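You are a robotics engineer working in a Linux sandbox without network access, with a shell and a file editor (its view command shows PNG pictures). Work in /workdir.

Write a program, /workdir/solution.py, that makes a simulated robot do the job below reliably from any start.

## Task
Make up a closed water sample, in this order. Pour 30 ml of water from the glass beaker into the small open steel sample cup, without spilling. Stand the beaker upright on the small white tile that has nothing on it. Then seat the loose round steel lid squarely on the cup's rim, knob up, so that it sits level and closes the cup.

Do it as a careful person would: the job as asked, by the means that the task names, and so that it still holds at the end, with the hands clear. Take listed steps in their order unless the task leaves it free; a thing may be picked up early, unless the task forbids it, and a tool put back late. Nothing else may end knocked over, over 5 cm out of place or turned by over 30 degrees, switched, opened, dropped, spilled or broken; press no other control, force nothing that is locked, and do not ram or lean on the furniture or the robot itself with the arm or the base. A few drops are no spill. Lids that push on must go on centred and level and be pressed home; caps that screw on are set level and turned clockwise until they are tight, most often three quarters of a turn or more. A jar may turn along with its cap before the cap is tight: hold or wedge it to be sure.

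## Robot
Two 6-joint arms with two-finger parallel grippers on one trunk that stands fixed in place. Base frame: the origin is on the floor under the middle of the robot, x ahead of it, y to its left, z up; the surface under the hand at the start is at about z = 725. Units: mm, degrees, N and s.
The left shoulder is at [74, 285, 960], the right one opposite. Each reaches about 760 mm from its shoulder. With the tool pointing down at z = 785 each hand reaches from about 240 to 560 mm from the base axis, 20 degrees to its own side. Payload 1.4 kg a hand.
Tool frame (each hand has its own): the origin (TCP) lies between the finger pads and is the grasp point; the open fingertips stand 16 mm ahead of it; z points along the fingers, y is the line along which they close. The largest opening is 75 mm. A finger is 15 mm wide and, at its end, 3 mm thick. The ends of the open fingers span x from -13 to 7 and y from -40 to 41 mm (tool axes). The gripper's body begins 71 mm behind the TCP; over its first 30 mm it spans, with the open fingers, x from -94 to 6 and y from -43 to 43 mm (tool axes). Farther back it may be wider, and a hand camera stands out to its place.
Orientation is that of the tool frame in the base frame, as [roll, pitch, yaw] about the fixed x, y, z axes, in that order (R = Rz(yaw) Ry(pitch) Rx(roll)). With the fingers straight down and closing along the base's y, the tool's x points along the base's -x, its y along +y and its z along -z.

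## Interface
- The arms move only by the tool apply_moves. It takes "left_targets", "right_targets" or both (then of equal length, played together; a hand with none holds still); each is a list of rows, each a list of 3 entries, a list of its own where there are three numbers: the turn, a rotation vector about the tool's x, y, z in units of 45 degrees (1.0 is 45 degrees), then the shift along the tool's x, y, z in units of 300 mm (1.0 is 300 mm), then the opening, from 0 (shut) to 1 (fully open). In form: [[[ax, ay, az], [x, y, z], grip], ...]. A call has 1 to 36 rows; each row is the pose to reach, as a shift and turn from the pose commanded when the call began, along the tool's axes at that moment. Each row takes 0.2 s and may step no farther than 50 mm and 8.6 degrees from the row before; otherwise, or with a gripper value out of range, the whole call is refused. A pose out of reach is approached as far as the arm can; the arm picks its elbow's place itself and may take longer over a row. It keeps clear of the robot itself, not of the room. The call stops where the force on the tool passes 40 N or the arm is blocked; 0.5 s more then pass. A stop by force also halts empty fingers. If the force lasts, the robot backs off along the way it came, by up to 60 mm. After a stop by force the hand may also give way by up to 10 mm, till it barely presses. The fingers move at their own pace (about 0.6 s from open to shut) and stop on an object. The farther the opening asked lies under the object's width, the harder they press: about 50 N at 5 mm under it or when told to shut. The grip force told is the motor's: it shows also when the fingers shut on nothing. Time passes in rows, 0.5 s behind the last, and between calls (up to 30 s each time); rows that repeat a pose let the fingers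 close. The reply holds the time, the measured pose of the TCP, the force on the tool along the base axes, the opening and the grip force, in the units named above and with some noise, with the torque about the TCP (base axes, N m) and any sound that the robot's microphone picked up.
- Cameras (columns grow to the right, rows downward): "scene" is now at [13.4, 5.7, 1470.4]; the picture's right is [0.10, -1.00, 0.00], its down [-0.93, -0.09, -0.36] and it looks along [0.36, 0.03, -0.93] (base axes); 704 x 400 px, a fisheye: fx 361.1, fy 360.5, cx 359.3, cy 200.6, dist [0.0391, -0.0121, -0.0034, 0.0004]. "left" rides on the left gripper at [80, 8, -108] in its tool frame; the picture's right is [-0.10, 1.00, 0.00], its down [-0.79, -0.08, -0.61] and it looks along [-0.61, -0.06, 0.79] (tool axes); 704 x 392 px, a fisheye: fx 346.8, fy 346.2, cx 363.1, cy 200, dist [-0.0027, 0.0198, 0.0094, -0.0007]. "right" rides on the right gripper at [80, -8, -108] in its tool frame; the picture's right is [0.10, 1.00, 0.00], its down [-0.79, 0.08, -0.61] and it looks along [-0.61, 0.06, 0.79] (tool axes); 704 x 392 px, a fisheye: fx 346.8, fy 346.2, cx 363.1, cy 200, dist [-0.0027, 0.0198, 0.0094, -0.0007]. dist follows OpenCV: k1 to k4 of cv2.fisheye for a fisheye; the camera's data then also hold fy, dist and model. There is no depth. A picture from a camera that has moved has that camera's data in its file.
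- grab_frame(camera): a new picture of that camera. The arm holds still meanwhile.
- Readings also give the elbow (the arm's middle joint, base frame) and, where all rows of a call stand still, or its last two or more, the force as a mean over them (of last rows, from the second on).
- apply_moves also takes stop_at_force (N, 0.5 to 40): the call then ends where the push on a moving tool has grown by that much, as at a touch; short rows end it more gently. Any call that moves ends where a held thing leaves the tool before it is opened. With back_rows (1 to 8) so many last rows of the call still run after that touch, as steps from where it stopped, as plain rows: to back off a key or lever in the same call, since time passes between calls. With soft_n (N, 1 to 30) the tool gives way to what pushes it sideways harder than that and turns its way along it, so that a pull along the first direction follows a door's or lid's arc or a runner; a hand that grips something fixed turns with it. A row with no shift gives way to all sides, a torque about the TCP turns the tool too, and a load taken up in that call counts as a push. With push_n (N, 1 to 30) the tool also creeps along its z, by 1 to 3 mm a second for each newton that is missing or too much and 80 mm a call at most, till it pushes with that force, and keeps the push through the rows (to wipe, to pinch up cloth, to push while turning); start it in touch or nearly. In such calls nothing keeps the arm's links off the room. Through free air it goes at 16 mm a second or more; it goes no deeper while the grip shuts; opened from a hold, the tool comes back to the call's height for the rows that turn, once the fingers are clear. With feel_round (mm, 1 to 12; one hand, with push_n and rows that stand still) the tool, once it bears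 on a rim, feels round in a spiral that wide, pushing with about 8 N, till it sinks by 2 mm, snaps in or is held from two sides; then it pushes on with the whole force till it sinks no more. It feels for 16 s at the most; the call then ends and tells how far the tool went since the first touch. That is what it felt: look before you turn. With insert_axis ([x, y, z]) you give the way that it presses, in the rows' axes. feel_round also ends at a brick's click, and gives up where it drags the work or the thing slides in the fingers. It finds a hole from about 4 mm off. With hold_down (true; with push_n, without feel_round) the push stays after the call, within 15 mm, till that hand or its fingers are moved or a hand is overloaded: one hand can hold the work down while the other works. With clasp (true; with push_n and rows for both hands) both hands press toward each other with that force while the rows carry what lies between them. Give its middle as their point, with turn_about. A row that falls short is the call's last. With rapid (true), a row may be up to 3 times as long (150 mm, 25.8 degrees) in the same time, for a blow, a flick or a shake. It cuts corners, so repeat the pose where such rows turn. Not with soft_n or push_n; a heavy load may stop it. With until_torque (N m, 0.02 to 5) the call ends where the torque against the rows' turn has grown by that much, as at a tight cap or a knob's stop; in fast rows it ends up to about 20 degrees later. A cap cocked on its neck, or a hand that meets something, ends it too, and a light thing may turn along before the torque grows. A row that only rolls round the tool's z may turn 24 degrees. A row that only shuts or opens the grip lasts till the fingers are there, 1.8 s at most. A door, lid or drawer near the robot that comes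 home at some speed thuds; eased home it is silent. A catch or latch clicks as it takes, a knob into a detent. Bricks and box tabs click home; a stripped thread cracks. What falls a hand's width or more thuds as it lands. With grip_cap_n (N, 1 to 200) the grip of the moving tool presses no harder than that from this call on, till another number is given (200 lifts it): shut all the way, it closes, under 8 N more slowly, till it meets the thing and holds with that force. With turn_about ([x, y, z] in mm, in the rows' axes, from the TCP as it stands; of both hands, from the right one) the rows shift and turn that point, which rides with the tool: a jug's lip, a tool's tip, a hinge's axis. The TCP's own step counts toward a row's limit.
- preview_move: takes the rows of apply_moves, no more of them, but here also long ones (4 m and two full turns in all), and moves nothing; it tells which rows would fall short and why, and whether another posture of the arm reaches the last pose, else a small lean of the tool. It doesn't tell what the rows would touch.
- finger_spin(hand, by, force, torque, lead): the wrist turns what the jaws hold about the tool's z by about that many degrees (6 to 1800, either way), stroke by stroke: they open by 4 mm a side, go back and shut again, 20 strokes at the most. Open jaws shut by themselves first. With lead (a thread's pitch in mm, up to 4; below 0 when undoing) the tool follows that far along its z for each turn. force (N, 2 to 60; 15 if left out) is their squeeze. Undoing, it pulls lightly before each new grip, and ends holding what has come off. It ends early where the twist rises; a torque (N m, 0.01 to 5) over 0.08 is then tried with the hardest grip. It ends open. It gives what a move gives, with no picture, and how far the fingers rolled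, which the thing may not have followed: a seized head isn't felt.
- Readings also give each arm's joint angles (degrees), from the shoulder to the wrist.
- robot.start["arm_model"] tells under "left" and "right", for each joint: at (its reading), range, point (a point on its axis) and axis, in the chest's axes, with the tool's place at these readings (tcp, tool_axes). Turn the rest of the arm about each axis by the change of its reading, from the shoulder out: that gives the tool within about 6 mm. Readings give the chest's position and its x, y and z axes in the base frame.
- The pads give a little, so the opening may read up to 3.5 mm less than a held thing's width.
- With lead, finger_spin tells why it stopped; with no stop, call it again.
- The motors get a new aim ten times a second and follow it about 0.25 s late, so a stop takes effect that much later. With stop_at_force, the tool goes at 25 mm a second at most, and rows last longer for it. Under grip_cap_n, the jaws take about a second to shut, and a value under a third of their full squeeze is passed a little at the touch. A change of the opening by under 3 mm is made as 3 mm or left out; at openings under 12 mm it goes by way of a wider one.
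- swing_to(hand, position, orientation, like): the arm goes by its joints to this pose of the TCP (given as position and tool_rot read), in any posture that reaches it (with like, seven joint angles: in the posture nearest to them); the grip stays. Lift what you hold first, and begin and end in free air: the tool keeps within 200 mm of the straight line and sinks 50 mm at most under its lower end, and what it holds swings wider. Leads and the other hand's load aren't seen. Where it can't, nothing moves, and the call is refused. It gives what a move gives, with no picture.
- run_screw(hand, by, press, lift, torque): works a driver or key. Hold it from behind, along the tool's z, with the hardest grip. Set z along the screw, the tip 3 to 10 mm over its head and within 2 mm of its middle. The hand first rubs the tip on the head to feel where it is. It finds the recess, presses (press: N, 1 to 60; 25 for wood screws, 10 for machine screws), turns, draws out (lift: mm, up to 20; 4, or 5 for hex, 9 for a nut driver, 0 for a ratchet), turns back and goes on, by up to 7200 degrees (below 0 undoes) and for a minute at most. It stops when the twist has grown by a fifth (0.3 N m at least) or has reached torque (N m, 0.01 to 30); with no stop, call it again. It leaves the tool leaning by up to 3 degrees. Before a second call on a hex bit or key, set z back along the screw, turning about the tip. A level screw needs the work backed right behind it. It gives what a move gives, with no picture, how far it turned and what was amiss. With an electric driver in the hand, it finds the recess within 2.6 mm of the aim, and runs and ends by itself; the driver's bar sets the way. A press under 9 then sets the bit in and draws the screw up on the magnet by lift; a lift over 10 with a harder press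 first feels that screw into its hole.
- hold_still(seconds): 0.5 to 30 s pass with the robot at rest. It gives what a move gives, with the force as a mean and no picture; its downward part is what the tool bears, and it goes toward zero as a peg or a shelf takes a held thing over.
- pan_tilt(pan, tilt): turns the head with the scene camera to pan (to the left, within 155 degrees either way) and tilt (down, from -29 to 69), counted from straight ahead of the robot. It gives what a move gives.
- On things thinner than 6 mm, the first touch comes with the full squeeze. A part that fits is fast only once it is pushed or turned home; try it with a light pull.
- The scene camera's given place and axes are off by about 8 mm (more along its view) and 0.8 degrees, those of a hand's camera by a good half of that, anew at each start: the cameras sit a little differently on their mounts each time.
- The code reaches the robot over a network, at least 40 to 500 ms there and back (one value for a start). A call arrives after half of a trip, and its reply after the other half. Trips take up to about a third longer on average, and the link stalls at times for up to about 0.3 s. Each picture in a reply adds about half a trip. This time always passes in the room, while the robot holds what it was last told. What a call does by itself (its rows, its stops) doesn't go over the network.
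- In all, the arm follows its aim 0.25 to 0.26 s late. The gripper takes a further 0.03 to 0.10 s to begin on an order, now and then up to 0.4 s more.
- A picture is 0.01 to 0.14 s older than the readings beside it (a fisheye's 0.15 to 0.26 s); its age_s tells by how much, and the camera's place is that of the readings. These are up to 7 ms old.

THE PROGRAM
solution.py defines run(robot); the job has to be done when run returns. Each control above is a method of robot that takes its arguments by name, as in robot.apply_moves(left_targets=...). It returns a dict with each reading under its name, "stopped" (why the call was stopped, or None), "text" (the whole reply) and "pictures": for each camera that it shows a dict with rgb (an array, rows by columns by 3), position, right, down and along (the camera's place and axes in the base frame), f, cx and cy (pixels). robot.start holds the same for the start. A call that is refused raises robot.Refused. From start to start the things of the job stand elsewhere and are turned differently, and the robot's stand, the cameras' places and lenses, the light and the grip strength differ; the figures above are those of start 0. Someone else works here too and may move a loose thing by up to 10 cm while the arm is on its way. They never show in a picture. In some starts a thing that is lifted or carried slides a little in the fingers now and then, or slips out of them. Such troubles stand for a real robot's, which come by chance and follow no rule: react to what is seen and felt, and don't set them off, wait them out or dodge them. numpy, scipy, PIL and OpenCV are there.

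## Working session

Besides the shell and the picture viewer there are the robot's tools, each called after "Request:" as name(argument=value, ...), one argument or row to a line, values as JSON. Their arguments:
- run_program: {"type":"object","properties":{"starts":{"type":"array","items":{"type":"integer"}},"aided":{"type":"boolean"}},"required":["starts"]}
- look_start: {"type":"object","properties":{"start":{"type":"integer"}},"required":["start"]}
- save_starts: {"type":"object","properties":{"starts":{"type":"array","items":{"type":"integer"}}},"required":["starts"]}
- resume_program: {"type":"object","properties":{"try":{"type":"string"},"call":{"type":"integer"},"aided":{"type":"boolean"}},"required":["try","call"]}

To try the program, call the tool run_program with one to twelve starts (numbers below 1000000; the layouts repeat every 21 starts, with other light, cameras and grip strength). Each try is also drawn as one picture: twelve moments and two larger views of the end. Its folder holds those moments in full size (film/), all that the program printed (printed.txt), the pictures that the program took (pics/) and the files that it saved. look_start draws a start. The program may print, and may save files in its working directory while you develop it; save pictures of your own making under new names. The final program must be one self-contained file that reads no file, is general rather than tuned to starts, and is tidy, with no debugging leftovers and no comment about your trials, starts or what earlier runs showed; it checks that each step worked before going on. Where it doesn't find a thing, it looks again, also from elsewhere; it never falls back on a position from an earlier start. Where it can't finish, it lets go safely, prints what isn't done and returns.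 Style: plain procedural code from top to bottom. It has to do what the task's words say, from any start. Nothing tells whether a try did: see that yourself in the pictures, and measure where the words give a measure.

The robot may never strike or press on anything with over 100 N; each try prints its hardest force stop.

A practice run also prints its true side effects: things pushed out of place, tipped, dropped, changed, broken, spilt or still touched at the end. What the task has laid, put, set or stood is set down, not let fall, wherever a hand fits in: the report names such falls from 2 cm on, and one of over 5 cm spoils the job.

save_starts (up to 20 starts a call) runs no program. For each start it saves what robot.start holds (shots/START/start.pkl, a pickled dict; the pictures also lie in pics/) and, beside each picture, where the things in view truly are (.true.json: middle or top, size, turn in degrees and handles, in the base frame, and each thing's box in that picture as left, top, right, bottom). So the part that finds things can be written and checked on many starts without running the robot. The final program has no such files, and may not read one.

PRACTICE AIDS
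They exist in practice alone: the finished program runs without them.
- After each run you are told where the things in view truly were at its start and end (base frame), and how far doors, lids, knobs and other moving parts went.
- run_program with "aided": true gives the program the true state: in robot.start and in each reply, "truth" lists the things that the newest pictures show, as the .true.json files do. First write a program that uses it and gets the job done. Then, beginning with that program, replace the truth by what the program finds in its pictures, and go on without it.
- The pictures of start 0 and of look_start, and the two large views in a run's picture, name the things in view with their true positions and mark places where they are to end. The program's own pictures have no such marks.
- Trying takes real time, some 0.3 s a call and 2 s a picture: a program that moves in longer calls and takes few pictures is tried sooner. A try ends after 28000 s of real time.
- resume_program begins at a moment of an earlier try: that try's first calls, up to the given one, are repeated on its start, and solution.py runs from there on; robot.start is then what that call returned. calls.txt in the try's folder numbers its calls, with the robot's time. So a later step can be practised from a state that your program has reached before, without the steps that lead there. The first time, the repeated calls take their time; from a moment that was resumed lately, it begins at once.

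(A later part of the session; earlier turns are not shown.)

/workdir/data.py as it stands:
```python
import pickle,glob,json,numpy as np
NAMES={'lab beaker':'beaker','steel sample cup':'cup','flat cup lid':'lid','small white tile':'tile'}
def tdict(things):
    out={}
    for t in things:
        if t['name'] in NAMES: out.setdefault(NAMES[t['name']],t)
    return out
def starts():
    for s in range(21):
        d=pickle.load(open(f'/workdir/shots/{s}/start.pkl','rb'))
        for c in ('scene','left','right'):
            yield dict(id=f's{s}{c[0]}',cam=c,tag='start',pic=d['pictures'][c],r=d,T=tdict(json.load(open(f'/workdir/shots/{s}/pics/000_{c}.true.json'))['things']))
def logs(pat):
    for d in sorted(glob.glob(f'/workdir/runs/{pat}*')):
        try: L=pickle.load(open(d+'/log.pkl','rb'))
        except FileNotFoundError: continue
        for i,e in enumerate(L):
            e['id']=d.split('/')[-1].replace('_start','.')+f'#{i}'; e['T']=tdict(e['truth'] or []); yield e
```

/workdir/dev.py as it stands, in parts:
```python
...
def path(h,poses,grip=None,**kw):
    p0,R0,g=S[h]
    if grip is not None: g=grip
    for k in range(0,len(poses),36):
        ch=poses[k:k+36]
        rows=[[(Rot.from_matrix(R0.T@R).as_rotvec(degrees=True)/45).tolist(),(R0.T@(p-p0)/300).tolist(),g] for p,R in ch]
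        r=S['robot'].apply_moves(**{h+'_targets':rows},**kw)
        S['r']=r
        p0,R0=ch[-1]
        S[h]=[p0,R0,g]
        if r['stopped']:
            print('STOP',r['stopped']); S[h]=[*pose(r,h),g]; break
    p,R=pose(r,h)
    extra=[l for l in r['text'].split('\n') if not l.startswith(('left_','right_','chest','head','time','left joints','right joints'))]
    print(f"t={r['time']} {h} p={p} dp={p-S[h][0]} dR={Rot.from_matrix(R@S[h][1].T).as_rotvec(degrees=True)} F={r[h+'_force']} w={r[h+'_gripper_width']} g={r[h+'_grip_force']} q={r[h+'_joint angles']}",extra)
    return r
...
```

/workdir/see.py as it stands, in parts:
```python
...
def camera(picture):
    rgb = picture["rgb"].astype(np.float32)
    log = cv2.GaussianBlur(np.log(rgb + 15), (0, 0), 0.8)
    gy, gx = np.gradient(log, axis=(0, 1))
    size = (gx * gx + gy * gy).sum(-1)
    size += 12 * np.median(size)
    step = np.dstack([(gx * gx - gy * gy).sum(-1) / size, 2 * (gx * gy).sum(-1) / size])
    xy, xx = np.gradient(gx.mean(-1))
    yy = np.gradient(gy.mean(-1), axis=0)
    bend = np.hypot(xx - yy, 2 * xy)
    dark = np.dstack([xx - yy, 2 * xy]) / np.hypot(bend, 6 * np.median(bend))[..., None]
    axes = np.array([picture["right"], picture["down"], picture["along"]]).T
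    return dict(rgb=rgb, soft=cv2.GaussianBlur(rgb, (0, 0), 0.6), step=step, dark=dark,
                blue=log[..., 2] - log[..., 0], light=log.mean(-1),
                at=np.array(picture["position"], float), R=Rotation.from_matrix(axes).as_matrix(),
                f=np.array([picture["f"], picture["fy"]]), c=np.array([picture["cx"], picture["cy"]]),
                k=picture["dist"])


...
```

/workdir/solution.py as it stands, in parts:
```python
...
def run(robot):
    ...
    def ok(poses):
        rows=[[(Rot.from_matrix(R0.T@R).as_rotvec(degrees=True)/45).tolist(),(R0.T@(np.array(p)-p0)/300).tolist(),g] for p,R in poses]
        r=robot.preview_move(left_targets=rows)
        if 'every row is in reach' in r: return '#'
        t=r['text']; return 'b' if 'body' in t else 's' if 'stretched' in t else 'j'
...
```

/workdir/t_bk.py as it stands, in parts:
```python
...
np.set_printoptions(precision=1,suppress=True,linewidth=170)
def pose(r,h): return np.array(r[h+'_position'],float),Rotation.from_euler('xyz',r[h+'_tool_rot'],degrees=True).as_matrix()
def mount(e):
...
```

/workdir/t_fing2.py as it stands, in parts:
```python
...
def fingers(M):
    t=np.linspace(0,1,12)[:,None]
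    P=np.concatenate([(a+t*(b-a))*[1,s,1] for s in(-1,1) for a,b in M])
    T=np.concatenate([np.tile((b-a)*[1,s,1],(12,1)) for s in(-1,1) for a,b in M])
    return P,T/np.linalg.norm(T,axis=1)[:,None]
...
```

View /workdir/view/s.png

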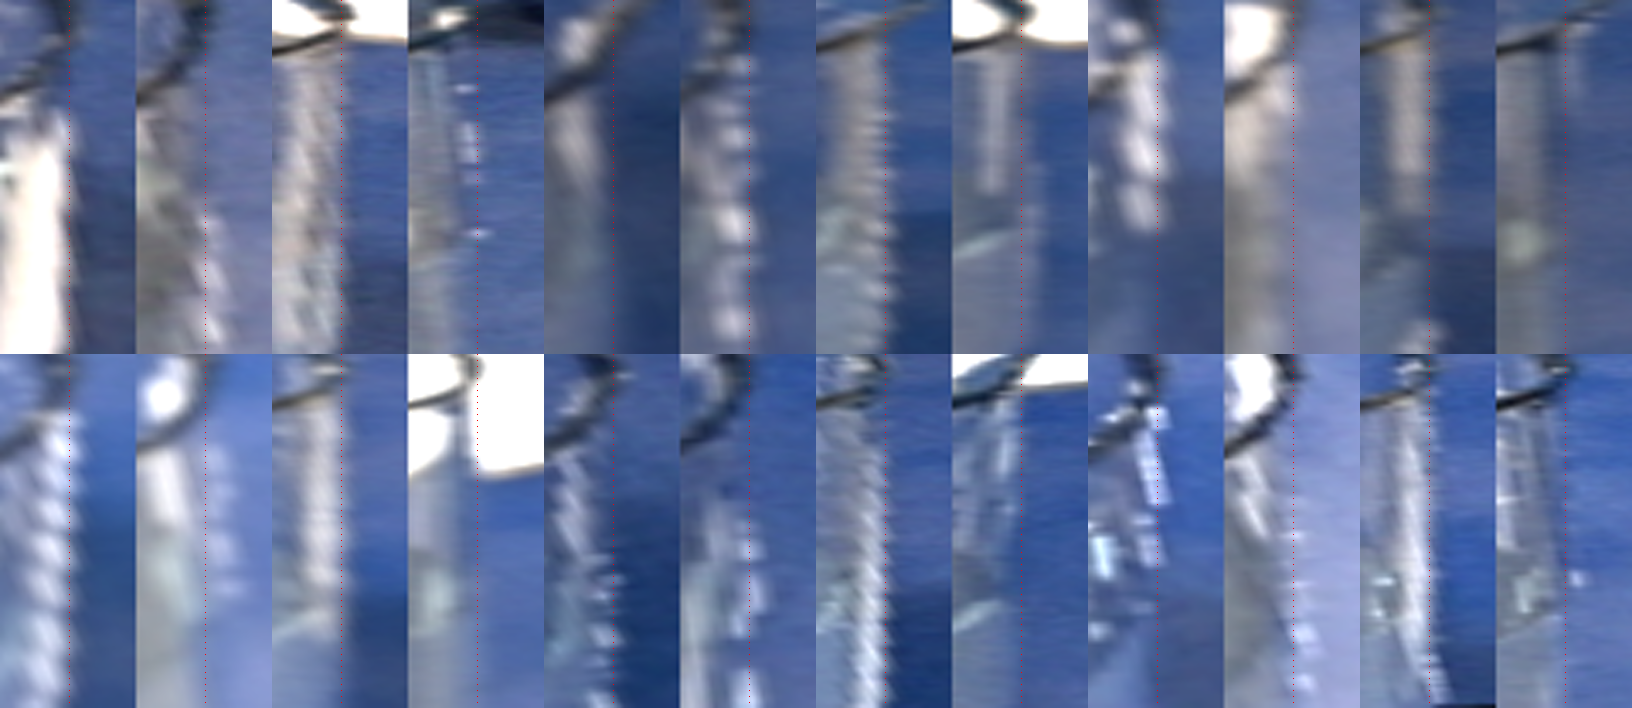

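```bash
cd /workdir; cat > prog.py <<'E'
"""Pour 30 ml from the beaker into the cup, stand the beaker on the empty tile, put the lid on the cup.

The left hand works the beaker while the right hand's camera watches; the right hand then moves the lid.
The arms' readings are a few degrees off, so every fine move is steered by outlines fitted to pictures.
Lengths are in mm, angles in degrees, volumes in ml.
"""
import cv2
import numpy as np
from scipy.spatial.transform import Rotation

UP = np.array([0.0, 0.0, 1.0])
LEVEL = np.eye(3)
ROUND = np.arange(0, 360, 7.5)

BENCH = 725.0
BEAKER_R, BEAKER_H, SPOUT = 35.0, 94.0, 3.5
CUP_R, CUP_IN, CUP_H = 30.0, 24.9, 41.0
LID_R, LID_H, KNOB_R, KNOB_H = 32.0, 4.0, 6.0, 15.0
TILE_HALF, TILE_H = np.array([105.0, 68.0]), 6.0

PARK = dict(left=[250.0, 430.0, 1000.0], right=[250.0, -430.0, 1000.0])
SHOULDER = dict(left=np.array([60.0, 300.0, 0.0]), right=np.array([60.0, -300.0, 0.0]))
LENS = dict(left=np.array([80.0, 8.0, -108.0]), right=np.array([80.0, -8.0, -108.0]))
FINGER = np.array([[[6.2, 37.5, 15.5], [-4.8, 37.5, 15.5]], [[-8.8, 37.5, 11.6], [-26.8, 37.5, -12.0]],
                   [[8.2, 39.4, 12.2], [8.2, 43.0, -7.8]], [[8.2, 43.8, -12.8], [8.2, 53.2, -35.8]]])

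STATE, ARM, PLACE = {}, {}, {}


class Trouble(Exception):
    """A step did not work out."""


def note(*a): pass  #DEV


# ---------------------------------------------------------------- geometry

def turn(degrees):
    return Rotation.from_rotvec(np.array(degrees, float), degrees=True).as_matrix()


def turn_of(R):
    return Rotation.from_matrix(R).as_rotvec(degrees=True)


def norm(v):
    return np.linalg.norm(v)


def unit(v):
    return v / (np.linalg.norm(v, axis=-1, keepdims=True) + 1e-12)


def heading(angle):
    a = np.radians(angle)
    return np.stack([np.cos(a), np.sin(a), 0 * a], -1)


def azimuth(v):
    return np.degrees(np.arctan2(v[1], v[0]))


def wrap(angle):
    return (angle + 180) % 360 - 180


def between(a, b):
    """The least rotation that takes direction a to direction b."""
    axis = np.cross(a, b)
    return turn(unit(axis) * np.degrees(np.arctan2(norm(axis), a @ b)))


def pointing(toward, pitch):
    """Tool orientation with the fingers toward that azimuth and that far below the horizontal."""
    return Rotation.from_euler("xyz", [180, 90 - pitch, 180 + toward], degrees=True).as_matrix()


def at_height(point, height):
    return np.array([point[0], point[1], BENCH + height])


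def grid(*spans):
    axes = [np.linspace(-half, half, 2 * int(np.ceil(half / step)) + 1) for half, step in spans]
    return np.stack(np.meshgrid(*axes, indexing="ij"), -1).reshape(-1, len(spans))


# ---------------------------------------------------------------- outlines
# A shape gives curves (points, tangents, kind of edge) for a thing at centre, turned by R.
# The centre of beaker, cup and lid is that of the rim; the beaker's x axis points to its spout.

def ring(centre, R, radius, angles=ROUND):
    points = centre + (np.reshape(radius, (-1, 1)) * heading(angles)) @ R.T
    return points, unit(np.gradient(points, axis=0))


def segment(a, b, n):
    return np.linspace(a, b, n), np.tile(unit(b - a), (n, 1))


def rim_radius(angle):
    return BEAKER_R + SPOUT * np.maximum(0, 1 - np.abs(wrap(angle)) / 18)


def rim_shape(cam, centre, R, angles=ROUND):
    return [(*ring(centre, R, rim_radius(angles), angles), "dark")]


def beaker_shape(cam, centre, R):
    eye = (cam["at"] - centre) @ R
    half = np.degrees(np.arccos(min(BEAKER_R / norm(eye[:2]), 0.9)))
    front = azimuth(eye) + np.linspace(-half, half, 24)
    sides = ring(centre, R, BEAKER_R - 0.3, front)[0][[0, -1]]
    return [*rim_shape(cam, centre, R), (*ring(centre - 93.5 * R[:, 2], R, BEAKER_R - 0.5, front), "step"),
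            *[(*segment(p - 8 * R[:, 2], p - 90 * R[:, 2], 20), "step") for p in sides]]


def cup_shape(cam, centre, R):
    return [(*ring(centre, R, radius), "step") for radius in (CUP_R, CUP_IN)]


def lid_shape(cam, centre, R):
    knob = centre + KNOB_H * R[:, 2]
    return [(*ring(centre, R, LID_R), "step"),
            (*ring(knob, between(UP, unit(cam["at"] - knob)), KNOB_R, ROUND[::4]), "step")]


def tile_shape(cam, centre, R):
    corners = [centre + R[:, :2] @ (TILE_HALF * s) for s in ((1, 1), (-1, 1), (-1, -1), (1, -1))]
    return [(*segment(0.95 * a + 0.05 * b, 0.05 * a + 0.95 * b, 14), "step")
            for a, b in zip(corners, corners[1:] + corners[:1])]


def finger_shape(cam, centre, R):
    return [(*segment(*(centre + (edge * [1, side, 1]) @ R.T), 12), "step") for side in (-1, 1) for edge in FINGER]


SHAPE = dict(beaker=beaker_shape, cup=cup_shape, lid=lid_shape)
HEIGHT = dict(beaker=BEAKER_H, cup=CUP_H, lid=LID_H)


# ---------------------------------------------------------------- pictures

def camera(picture):
    """The camera's data, with maps of how clearly and which way steps and dark lines run in its picture."""
    rgb = picture["rgb"].astype(np.float32)
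    log = cv2.GaussianBlur(np.log(rgb + 15), (0, 0), 0.8)
    gy, gx = np.gradient(log, axis=(0, 1))
    size = (gx * gx + gy * gy).sum(-1)
    step = np.dstack([(gx * gx - gy * gy).sum(-1), 2 * (gx * gy).sum(-1)]) / (size + 12 * np.median(size))[..., None]
    xy, xx = np.gradient(gx.mean(-1))
    yy = np.gradient(gy.mean(-1), axis=0)
    bend = np.hypot(xx - yy, 2 * xy)
    dark = np.dstack([xx - yy, 2 * xy]) / np.hypot(bend, 6 * np.median(bend))[..., None]
    axes = np.array([picture["right"], picture["down"], picture["along"]]).T
    return dict(rgb=rgb, soft=cv2.GaussianBlur(rgb, (0, 0), 0.6), step=step, dark=dark,
                blue=log[..., 2] - log[..., 0], light=log.mean(-1), at=np.array(picture["position"], float),
                R=Rotation.from_matrix(axes).as_matrix(), f=np.array([picture["f"], picture["fy"]]),
                c=np.array([picture["cx"], picture["cy"]]), k=picture["dist"])


def project(cam, points):
    q = (points - cam["at"]) @ cam["R"]
    r = np.hypot(q[..., 0], q[..., 1]) + 1e-9
    t = np.arctan2(r, q[..., 2])
    t2, k = t * t, cam["k"]
    d = t * (1 + t2 * (k[0] + t2 * (k[1] + t2 * (k[2] + t2 * k[3]))))
    return q[..., :2] * (d / r)[..., None] * cam["f"] + cam["c"]


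def sample(image, uv):
    return cv2.remap(image, uv.astype(np.float32), None, cv2.INTER_LINEAR)


def across(cam, points, tangents):
    uv = project(cam, points)
    t = unit(project(cam, points + 0.1 * tangents) - uv)
    return uv, t, t[:, ::-1] * [1, -1]


def match(cam, curves, shifts=np.zeros((1, 3))):
    """How well the curves follow edges of the picture, for each shift of them."""
    total = []
    for points, tangents, kind in curves:
        n = across(cam, points, tangents)[2]
        way = np.stack([n[:, 0] ** 2 - n[:, 1] ** 2, 2 * n[:, 0] * n[:, 1]], -1)
        total.append(np.concatenate([(sample(cam[kind], project(cam, points + part[:, None])) * way).sum(-1)
                                     for part in np.array_split(shifts, len(shifts) // 2000 + 1)]))
    return np.hstack(total).mean(1)


def edges(cam, points, tangents, kind, reach):
    """The edge next to each point of a curve: its pixel, its normal and how clear it is."""
    uv, t, n = across(cam, points, tangents)
    s = np.arange(-reach - 2, reach + 2.01, 0.5)
    p = np.mean([sample(cam["soft"], uv[:, None] + s[:, None] * n[:, None] + k * t[:, None])
                 for k in (-1.2, 0, 1.2)], 0)
    if kind == "step":
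        g = np.linalg.norm(p[:, 5:-3] - p[:, 3:-5] + 0.5 * (p[:, 6:-2] - p[:, 2:-6]), axis=-1)
    else:
        g = np.maximum((np.minimum(p[:, 8:], p[:, :-8]) - p[:, 4:-4]).sum(-1), 0)
    s, row = s[4:-4], np.arange(len(uv))
    clear = g ** 2 / (g ** 2 + 12.0 ** 2)
    peak = (g[:, 1:-1] >= g[:, :-2]) & (g[:, 1:-1] > g[:, 2:])
    i = 1 + (peak * (clear * g ** 0.3 * np.exp(-(s / reach) ** 2))[:, 1:-1]).argmax(1)
    a, b, c = g[row, i - 1], g[row, i], g[row, i + 1]
    offset = s[i] + np.clip(0.25 * (a - c) / np.minimum(a - 2 * b + c, -1e-6), -0.5, 0.5)
    seen = (uv > 4).all(1) & (uv < np.array(cam["rgb"].shape[1::-1]) - 5).all(1) & peak.any(1)
    return uv + offset[:, None] * n, n, seen * clear[row, i]


def fit(cam, shape, centre, R, shift=20, tilt=5, spin=0.01, reaches=(5, 4, 3, 2, 2)):
    """Draw a shape onto the edges near it; shift, tilt and spin say how unsure the given pose is.

    Returns the centre, the rotation and the share of the outline that lies on a clear edge.
    """
    def curves(x):
        return shape(cam, centre + x[:3], R @ turn(x[3:]))

    def misfit(x):
        return ((project(cam, np.concatenate([c[0] for c in curves(x)])) - found) * normal).sum(1)

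    x, prior = np.zeros(6), 1 / np.array([shift, shift, shift, tilt, tilt, spin]) ** 2
    for reach in reaches:
        found, normal, clear = map(np.concatenate, zip(*[edges(cam, *c, reach) for c in curves(x)]))
        r = misfit(x)
        J = np.stack([(misfit(x + 0.1 * e) - r) / 0.1 for e in np.eye(6)], 1)
        d = np.zeros(6)
        for scale in reach / np.array([1, 2, 3, 3]):
            w = clear / (1 + ((r + J @ d) / scale) ** 2) ** 2
            d = -np.linalg.solve(J.T @ (w[:, None] * J) + np.diag(prior), J.T @ (w * r) + prior * x)
        x = x + d
    return centre + x[:3], R @ turn(x[3:]), float(np.mean(clear * np.exp(-((r + J @ d) / 0.9) ** 2)))


def best(fits):
    return max(fits, key=lambda f: f[2])


def track(cam, shape, centre, R, span, lean=0, **unsure):
    """Find a shape again within span mm and lean degrees of where it is expected."""
    distance = norm(centre - cam["at"])
    shifts = grid((span, distance / 240), (span, distance / 240), (span, distance / 40))
    shifts = shifts @ between(UP, unit(cam["at"] - centre)).T
    starts = []
    for tilt in grid((lean, 2.5), (lean, 2.5), (0, 1)):
        score = match(cam, shape(cam, centre, R @ turn(tilt)), shifts)
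        starts.append((centre + shifts[score.argmax()], R @ turn(tilt), score.max()))
    starts.sort(key=lambda s: -s[2])
    return best(fit(cam, shape, *s[:2], **unsure) for s in starts[:4])


def peaks(cam, shape, centre, blocks, shifts):
    """The best place for an upright shape in each block, best first."""
    found = []
    for block in centre + blocks:
        score = match(cam, shape(cam, block, LEVEL), shifts)
        found.append((block + shifts[score.argmax()], score.max()))
    return sorted(found, key=lambda f: -f[1])


def looks_like(cam, kind, centre):
    """Count the signs beyond its outline that this is the thing: bench around it, and its shine inside."""
    around = project(cam, ring(at_height(centre, 0), LEVEL, 70)[0])[None]
    inside = sample(cam["light"], project(cam, ring(centre, LEVEL, np.resize([10, 15, 20], 48))[0])[None])
    paler = np.percentile(inside, 20) - np.median(sample(cam["light"], around))
    shine = dict(lid=paler > 0.2, cup=paler < 0.2 < inside.std(), beaker=inside.std() < 0.27)[kind]
    return int(np.median(sample(cam["blue"], around)) > 0.15) + int(shine)


def find_tile(cam, centre, half):
    """The plain white oblong of the tile's size within half (x, y) of centre, fitted; or None."""
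    mm = 4
    points = centre + grid((half[0] + 140, mm), (half[1] + 140, mm), (0, 1))
    points = points.reshape(len(np.unique(points[:, 0])), -1, 3)
    light, blue = (sample(cam[layer], project(cam, points)) for layer in ("light", "blue"))
    bench = blue > 0.5 * np.percentile(blue, 90)
    white = ~bench & (light > np.median(light[bench]) + 0.5)
    plain = white & (np.hypot(*np.gradient(light)) < 0.06)
    offsets = grid((140, mm), (140, mm), (0, 1))
    found = []
    for yaw in range(0, 180, 3):
        out = (np.abs(offsets @ turn(yaw * UP))[:, :2] - TILE_HALF).max(1).reshape(71, 71)
        inner, border = out < -8, (out > 4) & (out < 20)
        score = (cv2.filter2D(np.float32(plain) - bench, -1, inner / inner.sum())
                 + cv2.filter2D(np.float32(bench) - white, -1, border / border.sum()))[35:-35, 35:-35]
        found.append((points[35:-35, 35:-35].reshape(-1, 3)[score.argmax()], turn(yaw * UP), score.max()))
    centre, R, score = best(found)
    note('tile score %.2f' % score)  #DEV
    return fit(cam, tile_shape, centre, R, spin=5, reaches=(12, 8, 5, 3, 2, 2)) if score > 0.8 else None


def find_spout(cam, centre, R):
    """R turned about the beaker's axis so that its x axis points to the spout."""
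    fine = np.arange(0, 360, 2.0)
    score = np.array([match(cam, rim_shape(cam, centre, R @ turn(a * UP), fine))[0] for a in fine])
    note('spout', fine[score.argmax()], 'margin %.3f' % (score.max() - score[np.abs(wrap(fine - fine[score.argmax()])) > 25].max()))  #DEV
    return R @ turn(fine[score.argmax()] * UP)


def levelled(cam, seen, R, place):
    """The camera in the frame in which a thing seen there and turned by R stands upright at place."""
    Q = between(R[:, 2], UP)
    return dict(cam, at=place + Q @ (cam["at"] - seen), R=Q @ cam["R"])


# ---------------------------------------------------------------- arms

def pose(hand):
    reply = STATE["reply"]
    return (np.array(reply[hand + "_position"], float),
            Rotation.from_euler("xyz", reply[hand + "_tool_rot"], degrees=True).as_matrix())


def width(hand):
    return STATE["reply"][hand + "_gripper_width"]


def rows(hand, poses):
    """Rows that take the measured pose to these poses; the command keeps its lead over the reading."""
    p0, R0 = pose(hand)
    arm = ARM[hand]
    return {hand + "_targets": [[(turn_of(R0.T @ R) / 45).tolist(), (arm["aim"].T @ (p - p0) / 300).tolist(),
                                 arm["grip"]] for p, R in poses]}


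def reachable(hand, poses):
    return "every row is in reach" in STATE["robot"].preview_move(**rows(hand, poses))["text"]


def first_reachable(hand, poses):
    for p, R in poses:
        if reachable(hand, [(p, R)]):
            return p, R
    raise Trouble(f"the {hand} arm can't reach a place to look from")


def play(hand, poses, **options):
    R0 = pose(hand)[1]
    reply = STATE["reply"] = STATE["robot"].apply_moves(**rows(hand, poses), **options)
    aim = ARM[hand]["aim"] @ R0.T @ (pose(hand)[1] if reply["stopped"] else poses[-1][1])
    ARM[hand]["aim"] = Rotation.from_matrix(aim).as_matrix()
    if reply["stopped"] and not options:
        raise Trouble(f"the {hand} arm was stopped: {reply['stopped']}")


def path(start, poses, step):
    """Poses at most step mm, or a fifth as many degrees, apart."""
    dense = []
    for (p0, R0), (p1, R1) in zip([start, *poses], poses):
        spin = turn_of(R0.T @ R1)
        n = int(max(norm(p1 - p0), 5 * norm(spin)) / step) + 1
        dense += [(p0 + (p1 - p0) * i / n, R0 @ turn(spin * i / n)) for i in range(1, n + 1)]
    return dense


def move(hand, *poses, step=25, tries=0, within=1.0):
    """Go through the poses, then correct the soft arm's lag up to tries times, till it reads within so many mm."""
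    p, R = poses[-1]
    while poses:
        poses = path(pose(hand), poses, step)
        play(hand, poses[:36])
        poses = poses[36:]
    for _ in range(tries):
        here, turned = pose(hand)
        if max(norm(p - here), 2.5 * norm(turn_of(turned.T @ R))) < within:
            break
        play(hand, path((here, turned), [(p, R)], min(step, 10))[:36])
    note('   move', hand, p, 'err', p - pose(hand)[0], turn_of(R @ pose(hand)[1].T), 'F', STATE['reply'][hand + '_force'], 'w', width(hand))  #DEV


def set_grip(hand, opening):
    ARM[hand]["grip"] = opening
    play(hand, [pose(hand)] * 4)


def wait(seconds):
    STATE["reply"] = STATE["robot"].hold_still(seconds=seconds)


def look(name):
    cam = camera(STATE["robot"].grab_frame(camera=name)["pictures"][name])
    if name in ARM:
        cam["at"] = cam["at"] - pose(name)[1] @ ARM[name]["mount"]
    return cam


def calibrate(hand):
    """Learn how the camera sits on its mount from where it shows the open fingers."""
    p, R = pose(hand)
    seen, _, quality = track(look(hand), finger_shape, p, R, 16, tilt=0.01)
    note('mount', hand, R.T @ (seen - p), '%.2f' % quality)  #DEV
    if quality > ARM[hand]["mount quality"]:
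        ARM[hand].update({"mount": ARM[hand]["mount"] + R.T @ (seen - p), "mount quality": quality})


def park(hand):
    p, R = pose(hand)
    move(hand, (p + max(0, BENCH + 190 - p[2]) * UP, R), (np.array(PARK[hand]), pointing(0, 90)))


def radial(hand, point):
    return azimuth(point - SHOULDER[hand])


# ---------------------------------------------------------------- finding things

def survey(*kinds):
    """Find the things with the head camera, turning the head for another look where one is missing."""
    missing, middle = set(kinds), np.array([470.0, -60.0, BENCH])
    for pan, tilt in ((0, 62), (25, 55), (-25, 55)):
        STATE["reply"] = STATE["robot"].pan_tilt(pan=pan, tilt=tilt)
        cam = look("scene")
        for kind in sorted(missing):
            if kind == "tile":
                found = find_tile(cam, middle + TILE_H * UP, (300, 400))
                if found:
                    PLACE["tile"], STATE["tile yaw"] = at_height(found[0], TILE_H), azimuth(found[1][:, 0])
                    missing.remove(kind)
                continue
            found = peaks(cam, SHAPE[kind], middle + HEIGHT[kind] * UP, grid((300, 100), (450, 100), (0, 1)),
                          grid((50, 2.5), (50, 2.5), (0, 1)))
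            centre, score = max(((c, s + 0.15 * looks_like(cam, kind, c)) for c, s in found[:12]), key=lambda f: f[1])
            note('survey', kind, centre, '%.2f' % score)  #DEV
            if score > 0.55:
                PLACE[kind] = centre
                missing.remove(kind)
        if not missing:
            return
    raise Trouble("can't find the " + " and the ".join(sorted(missing)))


def find(cam, kind):
    """Fit the thing in a hand's picture, within 15 cm of where it was last seen; None if it isn't there."""
    shape = rim_shape if kind == "beaker" else SHAPE[kind]
    found = peaks(cam, shape, PLACE[kind], grid((120, 60), (120, 60), (0, 1)), grid((30, 1.5), (30, 1.5), (24, 8)))
    others = [PLACE[other] for other in SHAPE if other != kind]
    found = [c for c, _ in found if all(norm((c - other)[:2]) > 45 for other in others)]
    centre, R, quality = best(track(cam, shape, c, LEVEL, 5, 5) for c in found[:3])
    if kind == "beaker":
        R = find_spout(cam, centre, R)
        centre, R, quality = track(cam, beaker_shape, centre, R, 1, 5)
    note('find', kind, centre, turn_of(between(UP, R[:, 2])), '%.2f' % quality)  #DEV
    return (centre, R) if quality > 0.35 else None


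def look_down(hand, kind, pitches, distance):
    """Bring the hand's camera over the thing and fit it there; look from elsewhere if it doesn't show."""
    for side in (0, 0, 30, -30):
        place, toward = PLACE[kind], radial(hand, PLACE[kind]) + side
        sight = LENS[hand] + distance * unit(np.array([-0.4, 0, 1]))
        move(hand, first_reachable(hand, ((place - R @ sight, R) for R in
                                          (pointing(toward + by, pitch) for pitch in pitches for by in (0, -35, 35)))))
        if ARM[hand]["mount quality"] < 0.6:
            calibrate(hand)
        found = find(look(hand), kind)
        if found:
            PLACE[kind] = at_height(found[0], HEIGHT[kind])
            if norm(PLACE[kind] - place) < 45:
                return found
    raise Trouble(f"the {hand} camera doesn't show the {kind}")


def watch(point, sides, distance):
    """Put the right camera aslant over the point, seen from the first azimuth that the arm reaches."""
    move("right", first_reachable("right", (
        (point + distance * (0.74 * heading(side) + 0.67 * UP) - R @ LENS["right"], R) for side in sides
        for R in (pointing(side + 180 - by, pitch) for by, pitch in ((45, 65), (35, 58))))), tries=1, within=5)


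# ---------------------------------------------------------------- the beaker
# A hold is a held thing's pose in the tool frame.

def hold_of(hand_pose, centre, R):
    p, T = hand_pose
    return T.T @ (centre - p), T.T @ R


def hand_for(hold, centre, R):
    T = R @ hold[1].T
    return centre - T @ hold[0], T


def carried(hand, hold):
    p, T = pose(hand)
    return p + T @ hold[0], T @ hold[1]


def spout_side(hold):
    """The spout's azimuth, counted from the way the fingers point."""
    return -azimuth(hold[1].T[:, 2])


def grasp_pose(centre, R, toward, pitch, back=0, up=0):
    Q = between(UP, R[:, 2])
    return centre + Q @ ((3 - back) * heading(toward) + (up - 41) * UP), Q @ pointing(toward, pitch)


def pour_pose(way, tilt, extra=0):
    """The beaker's pose with its lip over the middle of the cup, as low as its wall allows."""
    lip, toward = way
    R = turn(tilt * heading(toward + 90)) @ turn((toward - lip) * UP)
    above = np.interp(tilt, [0, 20, 40, 50, 60, 70, 90], [115, 100, 50, 34, 25, 19, 15])
    return PLACE["cup"] + (above + extra) * UP - 2 * heading(toward) - R @ (rim_radius(lip) * heading(lip)), R


def plan_pour(hold):
    """Choose the lip, which is the spout or well away from it, and the azimuth to pour toward."""
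    spout = spout_side(hold)
    sides = [spout] if -66 < spout < -30 else [side for side in (-55, -45, -35, -63) if abs(wrap(side - spout)) > 42]
    for by in (-22, -10, -35, 5, -48):
        for side in sides:
            way = wrap(side - spout), radial("left", PLACE["cup"]) + by + side
            if reachable("left", [hand_for(hold, *pour_pose(way, tilt, 15)) for tilt in (0, 30, 55, 78)]):
                return way
    return None


def stand_pose(hold, spot, toward, gap):
    return spot + (BEAKER_H + gap) * UP, turn((toward + spout_side(hold)) * UP)


def plan_stand(hold):
    """Choose a spot well inside the tile that the arm reaches, and the azimuth to come from."""
    axes = turn(STATE["tile yaw"] * UP)[:, :2]
    near = -np.sign(unit(PLACE["tile"] - SHOULDER["left"]) @ axes)
    for part in (0.2, 0.6, 1.0):
        spot = PLACE["tile"] + axes @ (part * near * (TILE_HALF - BEAKER_R - 11))
        toward = radial("left", spot)
        poses = [stand_pose(hold, spot + 8 * heading(toward), toward, gap) for gap in (45, 0)]
        if reachable("left", [hand_for(hold, *p) for p in poses]):
            return spot, toward
    return None


def plan_grasp(centre, R):
    """Choose a grasp that keeps the fingers off the spout and allows both the pour and the way to the tile."""
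    spout, straight = azimuth(R[:, 0]), radial("left", centre)
    choices = [straight + by for by in sorted(range(-65, 41, 5), key=lambda by: abs(by + 10))]
    choices = [c for c in choices if abs(abs(wrap(spout - c)) - 90) > 28 and not -36 < wrap(spout - c) < -10]
    centre, R = at_height(centre, BEAKER_H), turn(spout * UP)
    for pitch in (38, 33, 47, 56):
        if not plan_stand(hold_of(grasp_pose(centre, R, straight, pitch), centre, R)):
            continue
        for toward in choices:
            poses = [grasp_pose(centre, R, toward, pitch, *offset) for offset in ((55, 55), (55, 0), (0, 0), (0, 90))]
            if reachable("left", poses) and plan_pour(hold_of(poses[2], centre, R)):
                return toward, pitch
    raise Trouble("no grasp of the beaker is within reach")


def take_beaker():
    """Grasp the beaker from the side, steering by the left camera, and lift it. Returns the hold."""
    centre, R = look_down("left", "beaker", (85, 75, 65, 55), 220)
    toward, pitch = plan_grasp(centre, R)
    note('grasp', toward, pitch, 'spout', azimuth(R[:, 0]))  #DEV
    for steeper, back, up, span, within in ((14, 55, 58, 16, 4), (0, 52, 12, 12, 2), (0, 42, 0, 5, 1), (0, 22, 0, 4, 1)):
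        move("left", grasp_pose(centre, R, toward, pitch + steeper, back, up), step=15, tries=3, within=within)
        centre, R, quality = track(look("left"), beaker_shape, centre, R, span, 2.5, tilt=1.5)
        note('approach', back, centre, turn_of(between(UP, R[:, 2])), '%.2f' % quality)  #DEV
        if quality < 0.25:
            raise Trouble("the beaker is no longer in front of the fingers")
    move("left", grasp_pose(centre, R, toward, pitch), step=6, tries=2)
    set_grip("left", 0)
    if not 64 < width("left") < 74:
        raise Trouble("the fingers didn't close on the beaker")
    hold = hold_of(pose("left"), centre, R)
    p, T = pose("left")
    move("left", (p + 75 * UP, T), step=10, tries=2, within=3)
    return check_hold(hold)


def check_hold(hold):
    """See how the beaker now sits in the fingers."""
    if not 64 < width("left") < 74:
        raise Trouble("the beaker has left the fingers")
    centre, R, quality = track(look("left"), beaker_shape, *carried("left", hold), 6, 5)
    new = hold_of(pose("left"), centre, R)
    note('hold', new[0], new[0] - hold[0], turn_of(hold[1].T @ new[1]), '%.2f' % quality)  #DEV
    return new if quality > 0.3 else hold


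def steer(hold, error, poses, **how):
    """Move the held beaker through these true poses, allowing for the left arm's known error."""
    shift, twist = error
    move("left", *[hand_for(hold, centre + shift, twist @ R) for centre, R in poses], **how)


def sight(cam, shape, hold, error, span, lean):
    """Fit the held beaker in the right camera's levelled picture. Returns its pose and the arm's error."""
    read, turned = carried("left", hold)
    centre, R, quality = track(cam, shape, read - error[0], error[1].T @ turned, span, lean, tilt=2)
    new = read - centre, between(R[:, 2], turned[:, 2])
    note('sight', centre, 'tilt %.1f' % np.degrees(np.arccos(R[2, 2])), 'error', new[0], turn_of(new[1]), '%.2f' % quality)  #DEV
    return centre, R, new, quality


def pour(hold):
    way = plan_pour(hold)
    if not way:
        raise Trouble("the cup is out of reach for pouring")
    note('way', way)  #DEV
    set_grip("right", 0)
    watch(PLACE["cup"], way[1] + np.array([50, 35, 65, 20]), 220)
    found = find(look("right"), "cup")
    if not found:
        raise Trouble("the right camera doesn't show the cup")
    cup, upright = found
    error = np.zeros(3), LEVEL
    steer(hold, error, [pour_pose(way, tilt, 25) for tilt in (0, 20, 40)], step=15, tries=2, within=3)
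    for tilt, span, lean in ((40, 25, 5), (45, 6, 2.5), (50, 5, 0), *[(t, 4, 0) for t in range(52, 73, 2)]):
        if span < 20:
            steer(hold, error, [pour_pose(way, tilt)], step=5, tries=2 if tilt < 51 else 0)
            wait(2)
        cam = look("right")
        cup, _, quality = track(cam, cup_shape, cup, upright, 3, tilt=0.01)
        note('TILT', tilt, 'cup', cup, '%.2f' % quality)  #DEV
        cam = levelled(cam, cup, upright, PLACE["cup"])
        centre, R, new, quality = sight(cam, rim_shape, hold, error, span, lean)
        note('    lip off', centre - pour_pose(way, tilt)[0])  #DEV
        if quality > 0.3:
            error = new
    steer(hold, error, [pour_pose(way, 50)], step=15)
    look("right")  #DEV
    steer(hold, error, [pour_pose(way, tilt) for tilt in (40, 20, 0)], step=15, tries=1, within=3)
    look("right")  #DEV
    return error


def stand_beaker(hold, error):
    hold = check_hold(hold)
    plan = plan_stand(hold)
    if not plan:
        raise Trouble("the tile is out of reach")
    spot, toward = plan
    p, T = pose("right")
    move("right", (p + 60 * UP - 60 * heading(azimuth(spot - p)), T))
    watch(spot + 30 * UP, radial("right", spot) + np.array([190, 205, 175]), 320)
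    found = find_tile(look("right"), PLACE["tile"], (130, 130))
    note('tile', found[0], turn_of(found[1]), found[2])  #DEV
    tile, flat, _ = found
    STATE["tile yaw"] = azimuth(flat[:, 0])
    spot, toward = plan_stand(hold)
    for gap, span, lean in ((50, 20, 5), (25, 6, 2.5), (8, 4, 0)):
        steer(hold, error, [stand_pose(hold, spot, toward, gap)], step=15, tries=3, within=1.5)
        cam = look("right")
        tile, _, quality = fit(cam, tile_shape, tile, flat, tilt=0.01)
        centre, R, new, quality = sight(levelled(cam, tile, flat, PLACE["tile"]), beaker_shape, hold, error, span, lean)
        note('   spot off', centre - stand_pose(hold, spot, toward, gap)[0])  #DEV
        if quality > 0.3:
            error = new
    for _ in range(8):
        p, T = pose("left")
        play("left", path((p, T), [(p - 4 * UP, T)], 2))
        note('down', pose('left')[0] - p, STATE['reply']['left_force'])  #DEV
        look("right")  #DEV
    set_grip("left", 1)
    p, T = pose("left")
    move("left", (p - 60 * heading(toward) + 10 * UP, T), step=6)
    look("left"); look("right")  #DEV
    park("left")


# ---------------------------------------------------------------- the lid

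def knob_pose(centre, R, toward, pitch, up=0):
    T = between(UP, R[:, 2]) @ pointing(toward, pitch)
    return centre + (KNOB_H + up) * R[:, 2] - T @ [0, 0, 11], T


def close_cup():
    set_grip("right", 1)
    cup, upright = look_down("right", "cup", (72, 62), 200)
    centre, R = look_down("right", "lid", (72, 62), 200)
    toward, pitch = radial("right", centre), 72
    for up, span in ((30, 10), (14, 4), (0, 3)):
        move("right", knob_pose(centre, R, toward, pitch, up), step=10, tries=3)
        centre, R, quality = track(look("right"), lid_shape, centre, R, span, tilt=1.5)
        note('lid', up, centre, turn_of(R), '%.2f' % quality)  #DEV
    move("right", knob_pose(centre, R, toward, pitch), step=10, tries=3)
    set_grip("right", 0)
    hold = hold_of(pose("right"), centre, R)
    p, T = pose("right")
    move("right", (p + 80 * UP, T), step=10)
    centre, R, quality = track(look("right"), lid_shape, *carried("right", hold), 6, 5)
    new = hold_of(pose("right"), centre, R)
    note('lid hold', new[0], new[0] - hold[0], turn_of(hold[1].T @ new[1]), '%.2f' % quality, width('right'))  #DEV
    hold = new
    spin = turn((radial("right", cup) - toward) * UP)
    for up, span in ((45, 12), (25, 4), (12, 3), (6, 3)):
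        move("right", hand_for(hold, cup + up * upright[:, 2], between(UP, upright[:, 2]) @ spin), step=15, tries=3)
        cup, upright, quality = track(look("right"), cup_shape, cup, upright, span, tilt=1)
        note('cup', up, cup, turn_of(upright), '%.2f' % quality)  #DEV
    for _ in range(6):
        p, T = pose("right")
        play("right", path((p, T), [(p - 3 * UP, T)], 2))
        note('down', pose('right')[0] - p, STATE['reply']['right_force'])  #DEV
        look("right")  #DEV
    set_grip("right", 0.5)
    p, T = pose("right")
    move("right", (p + 60 * UP, T), step=8)
    look("right")  #DEV
    park("right")


def run(robot):
    STATE.update(robot=robot, reply=robot.start)
    for hand in PARK:
        ARM[hand] = {"aim": pose(hand)[1], "grip": 1, "mount": np.zeros(3), "mount quality": 0}
    for hand in PARK:
        park(hand)
        calibrate(hand)
    survey("beaker", "cup", "lid", "tile")
    hold = take_beaker()
    error = pour(hold)
    stand_beaker(hold, error)
    close_cup()
E
cat > wrap.py <<'E'
import sys; sys.path.insert(0,'/workdir')
import pickle, traceback, time, numpy as np
import prog
np.set_printoptions(precision=1,suppress=True,linewidth=200)
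NAMES={'lab beaker':'beaker','steel sample cup':'cup','flat cup lid':'lid','small white tile':'tile'}
class Proxy:
    def __init__(s,r):
        s.r=r; s.start=r.start; s.Refused=r.Refused; s.log=[]; s.last=r.start; s.f=open('notes.txt','w'); s.n=0
    def note(s,*a):
        print(*[round(float(x),1) if isinstance(x,(float,np.floating)) else x for x in a],file=s.f,flush=True)
        if s.log: s.log[-1]['notes'].append(a)
    def __getattr__(s,name):
        def call(**k):
            r=getattr(s.r,name)(**k); s.n+=1
            if name=='grab_frame':
                c=k['camera']; fr=sys._getframe(2)
                s.log.append(dict(tag=fr.f_code.co_name,cam=c,pic=r['pictures'][c],r={k:v for k,v in s.last.items() if k!='pictures'},truth=r.get('truth'),notes=[],
                    arm=pickle.loads(pickle.dumps(prog.ARM)),place=dict(prog.PLACE),
                    loc={k:v for k,v in fr.f_locals.items() if isinstance(v,(int,float,str,np.ndarray,tuple,np.floating))}))
                t=' '.join(f"{NAMES[t['name']]}={t['centre']}/{t['tilt']}/{t['yaw']:.0f}" for t in (r.get('truth') or []) if t['name'] in NAMES).replace('.0','').replace(', ',',')
                print(f"#{len(s.log)-1} call {s.n} t={s.last['time']} {c} {fr.f_code.co_name} | {t}",file=s.f,flush=True)
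            elif name!='preview_move': s.last=r
            return r
        return call
def run(robot):
    p=Proxy(robot); prog.note=p.note; t=time.time()
    try: prog.run(p)
    except Exception: traceback.print_exc(limit=-3,file=sys.stdout)
    finally:
        pickle.dump(p.log,open('log.pkl','wb')); print('real %.0f s'%(time.time()-t))
E
cp wrap.py solution.py; python3 -c "import prog"; python3 - <<'E'
import sys; sys.path.insert(0,'/workdir')
from prog import *
import prog,itertools,time
from data import *
prog.note=lambda *a:print(*a,end=' ')
np.set_printoptions(precision=1,suppress=True)
for e in itertools.chain(logs('009'),list(starts())[:18]):
    if e['cam']=='scene' or e['tag']=='watch':
        t=time.time(); T=e['T']['tile']
        f=find_tile(camera(e['pic']),np.array([470,-60,731.]),(300,400)) if e['cam']=='scene' else find_tile(camera(e['pic']),np.array(T['centre']),(130,130))
        print(e['id'],f and (f[0]-T['centre'],turn_of(between(UP,f[1][:,2])),round((azimuth(f[1][:,0])-T['yaw']+90)%180-90,1),round(f[2],2)),'%.1fs'%(time.time()-t))
E
```

```text
tile score 1.77 009.21#0 (array([ 2.1, 17.7, 15.2]), array([-0.1, -1.4,  0. ]), np.float64(0.8), 0.96) 0.9s
tile score 0.81 009.21#13 (array([  4.4, -18.4,   4.7]), array([ 4. , -4.3,  0. ]), np.float64(18.6), 0.21) 0.5s
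tile score 1.90 009.22#0 (array([-7.6, 18.2, 14.2]), array([ 0.8, -0.8,  0. ]), np.float64(0.6), 0.97) 0.8s
tile score 0.85 009.22#13 (array([-29.9, -39.5,  -0.6]), array([0.4, 1.4, 0. ]), np.float64(89.6), 0.38) 0.5s
tile score 1.90 009.23#0 (array([-4.1,  9. , 11.2]), array([ 0.4, -1.1,  0. ]), np.float64(0.2), 0.95) 0.7s
tile score 1.06 009.23#13 (array([ 16.2, -10. ,  15.2]), array([ 1.1, -1.6,  0. ]), np.float64(-3.0), 0.84) 0.4s
tile score 1.90 009.24#0 (array([-3.9,  1.5, 20.5]), array([-1.2, -0.3,  0. ]), np.float64(0.1), 0.94) 0.7s
tile score 0.94 009.24#13 (array([ 3.2, 18.9,  4.4]), array([ 1. , -0.5,  0. ]), np.float64(4.4), 0.55) 0.4s
tile score 1.96 009.25#0 (array([ -2.2, -12.1, -10.4]), array([-0.9, -0.6,  0. ]), np.float64(-0.6), 0.96) 0.8s
tile score 0.87 009.25#13 (array([ -4.1, -28.6,  -6.7]), array([4.4, 4.7, 0. ]), np.float64(89.3), 0.42) 0.4s
tile score 1.88 009.26#0 (array([-2.9,  5.2, 18.1]), array([ 0.2, -1.3,  0. ]), np.float64(0.8), 0.94) 0.8s
tile score 1.12 009.26#13 (array([ -1.3, -17.7,  -5.7]), array([ 2.8, -0.3,  0. ]), np.float64(-89.0), 0.42) 0.5s
tile score 1.28 s0s (array([  9. ,  -1.7, -15. ]), array([ 0.8, -3.4,  0. ]), np.float64(1.2), 0.61) 0.8s
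tile score 1.84 s1s (array([-9.3, -5.7,  0.7]), array([-0.9, -0.5,  0. ]), np.float64(-0.1), 0.9) 0.8s
tile score 1.90 s2s (array([  5.3, -10.9,  14.5]), array([-0.8, -1.3,  0. ]), np.float64(-0.5), 0.97) 0.8s
tile score 1.97 s3s (array([-3.4,  7.6,  9.9]), array([-0.2, -0. ,  0. ]), np.float64(0.2), 0.99) 0.8s
tile score 1.97 s4s (array([ 1.5, 16.8, 13.1]), array([ 0.7, -0.4,  0. ]), np.float64(-0.4), 0.99) 0.8s
tile score 1.58 s5s (array([-5.4,  5.1,  8.1]), array([ 1.4, -0.4,  0. ]), np.float64(1.3), 0.97) 0.7s
```

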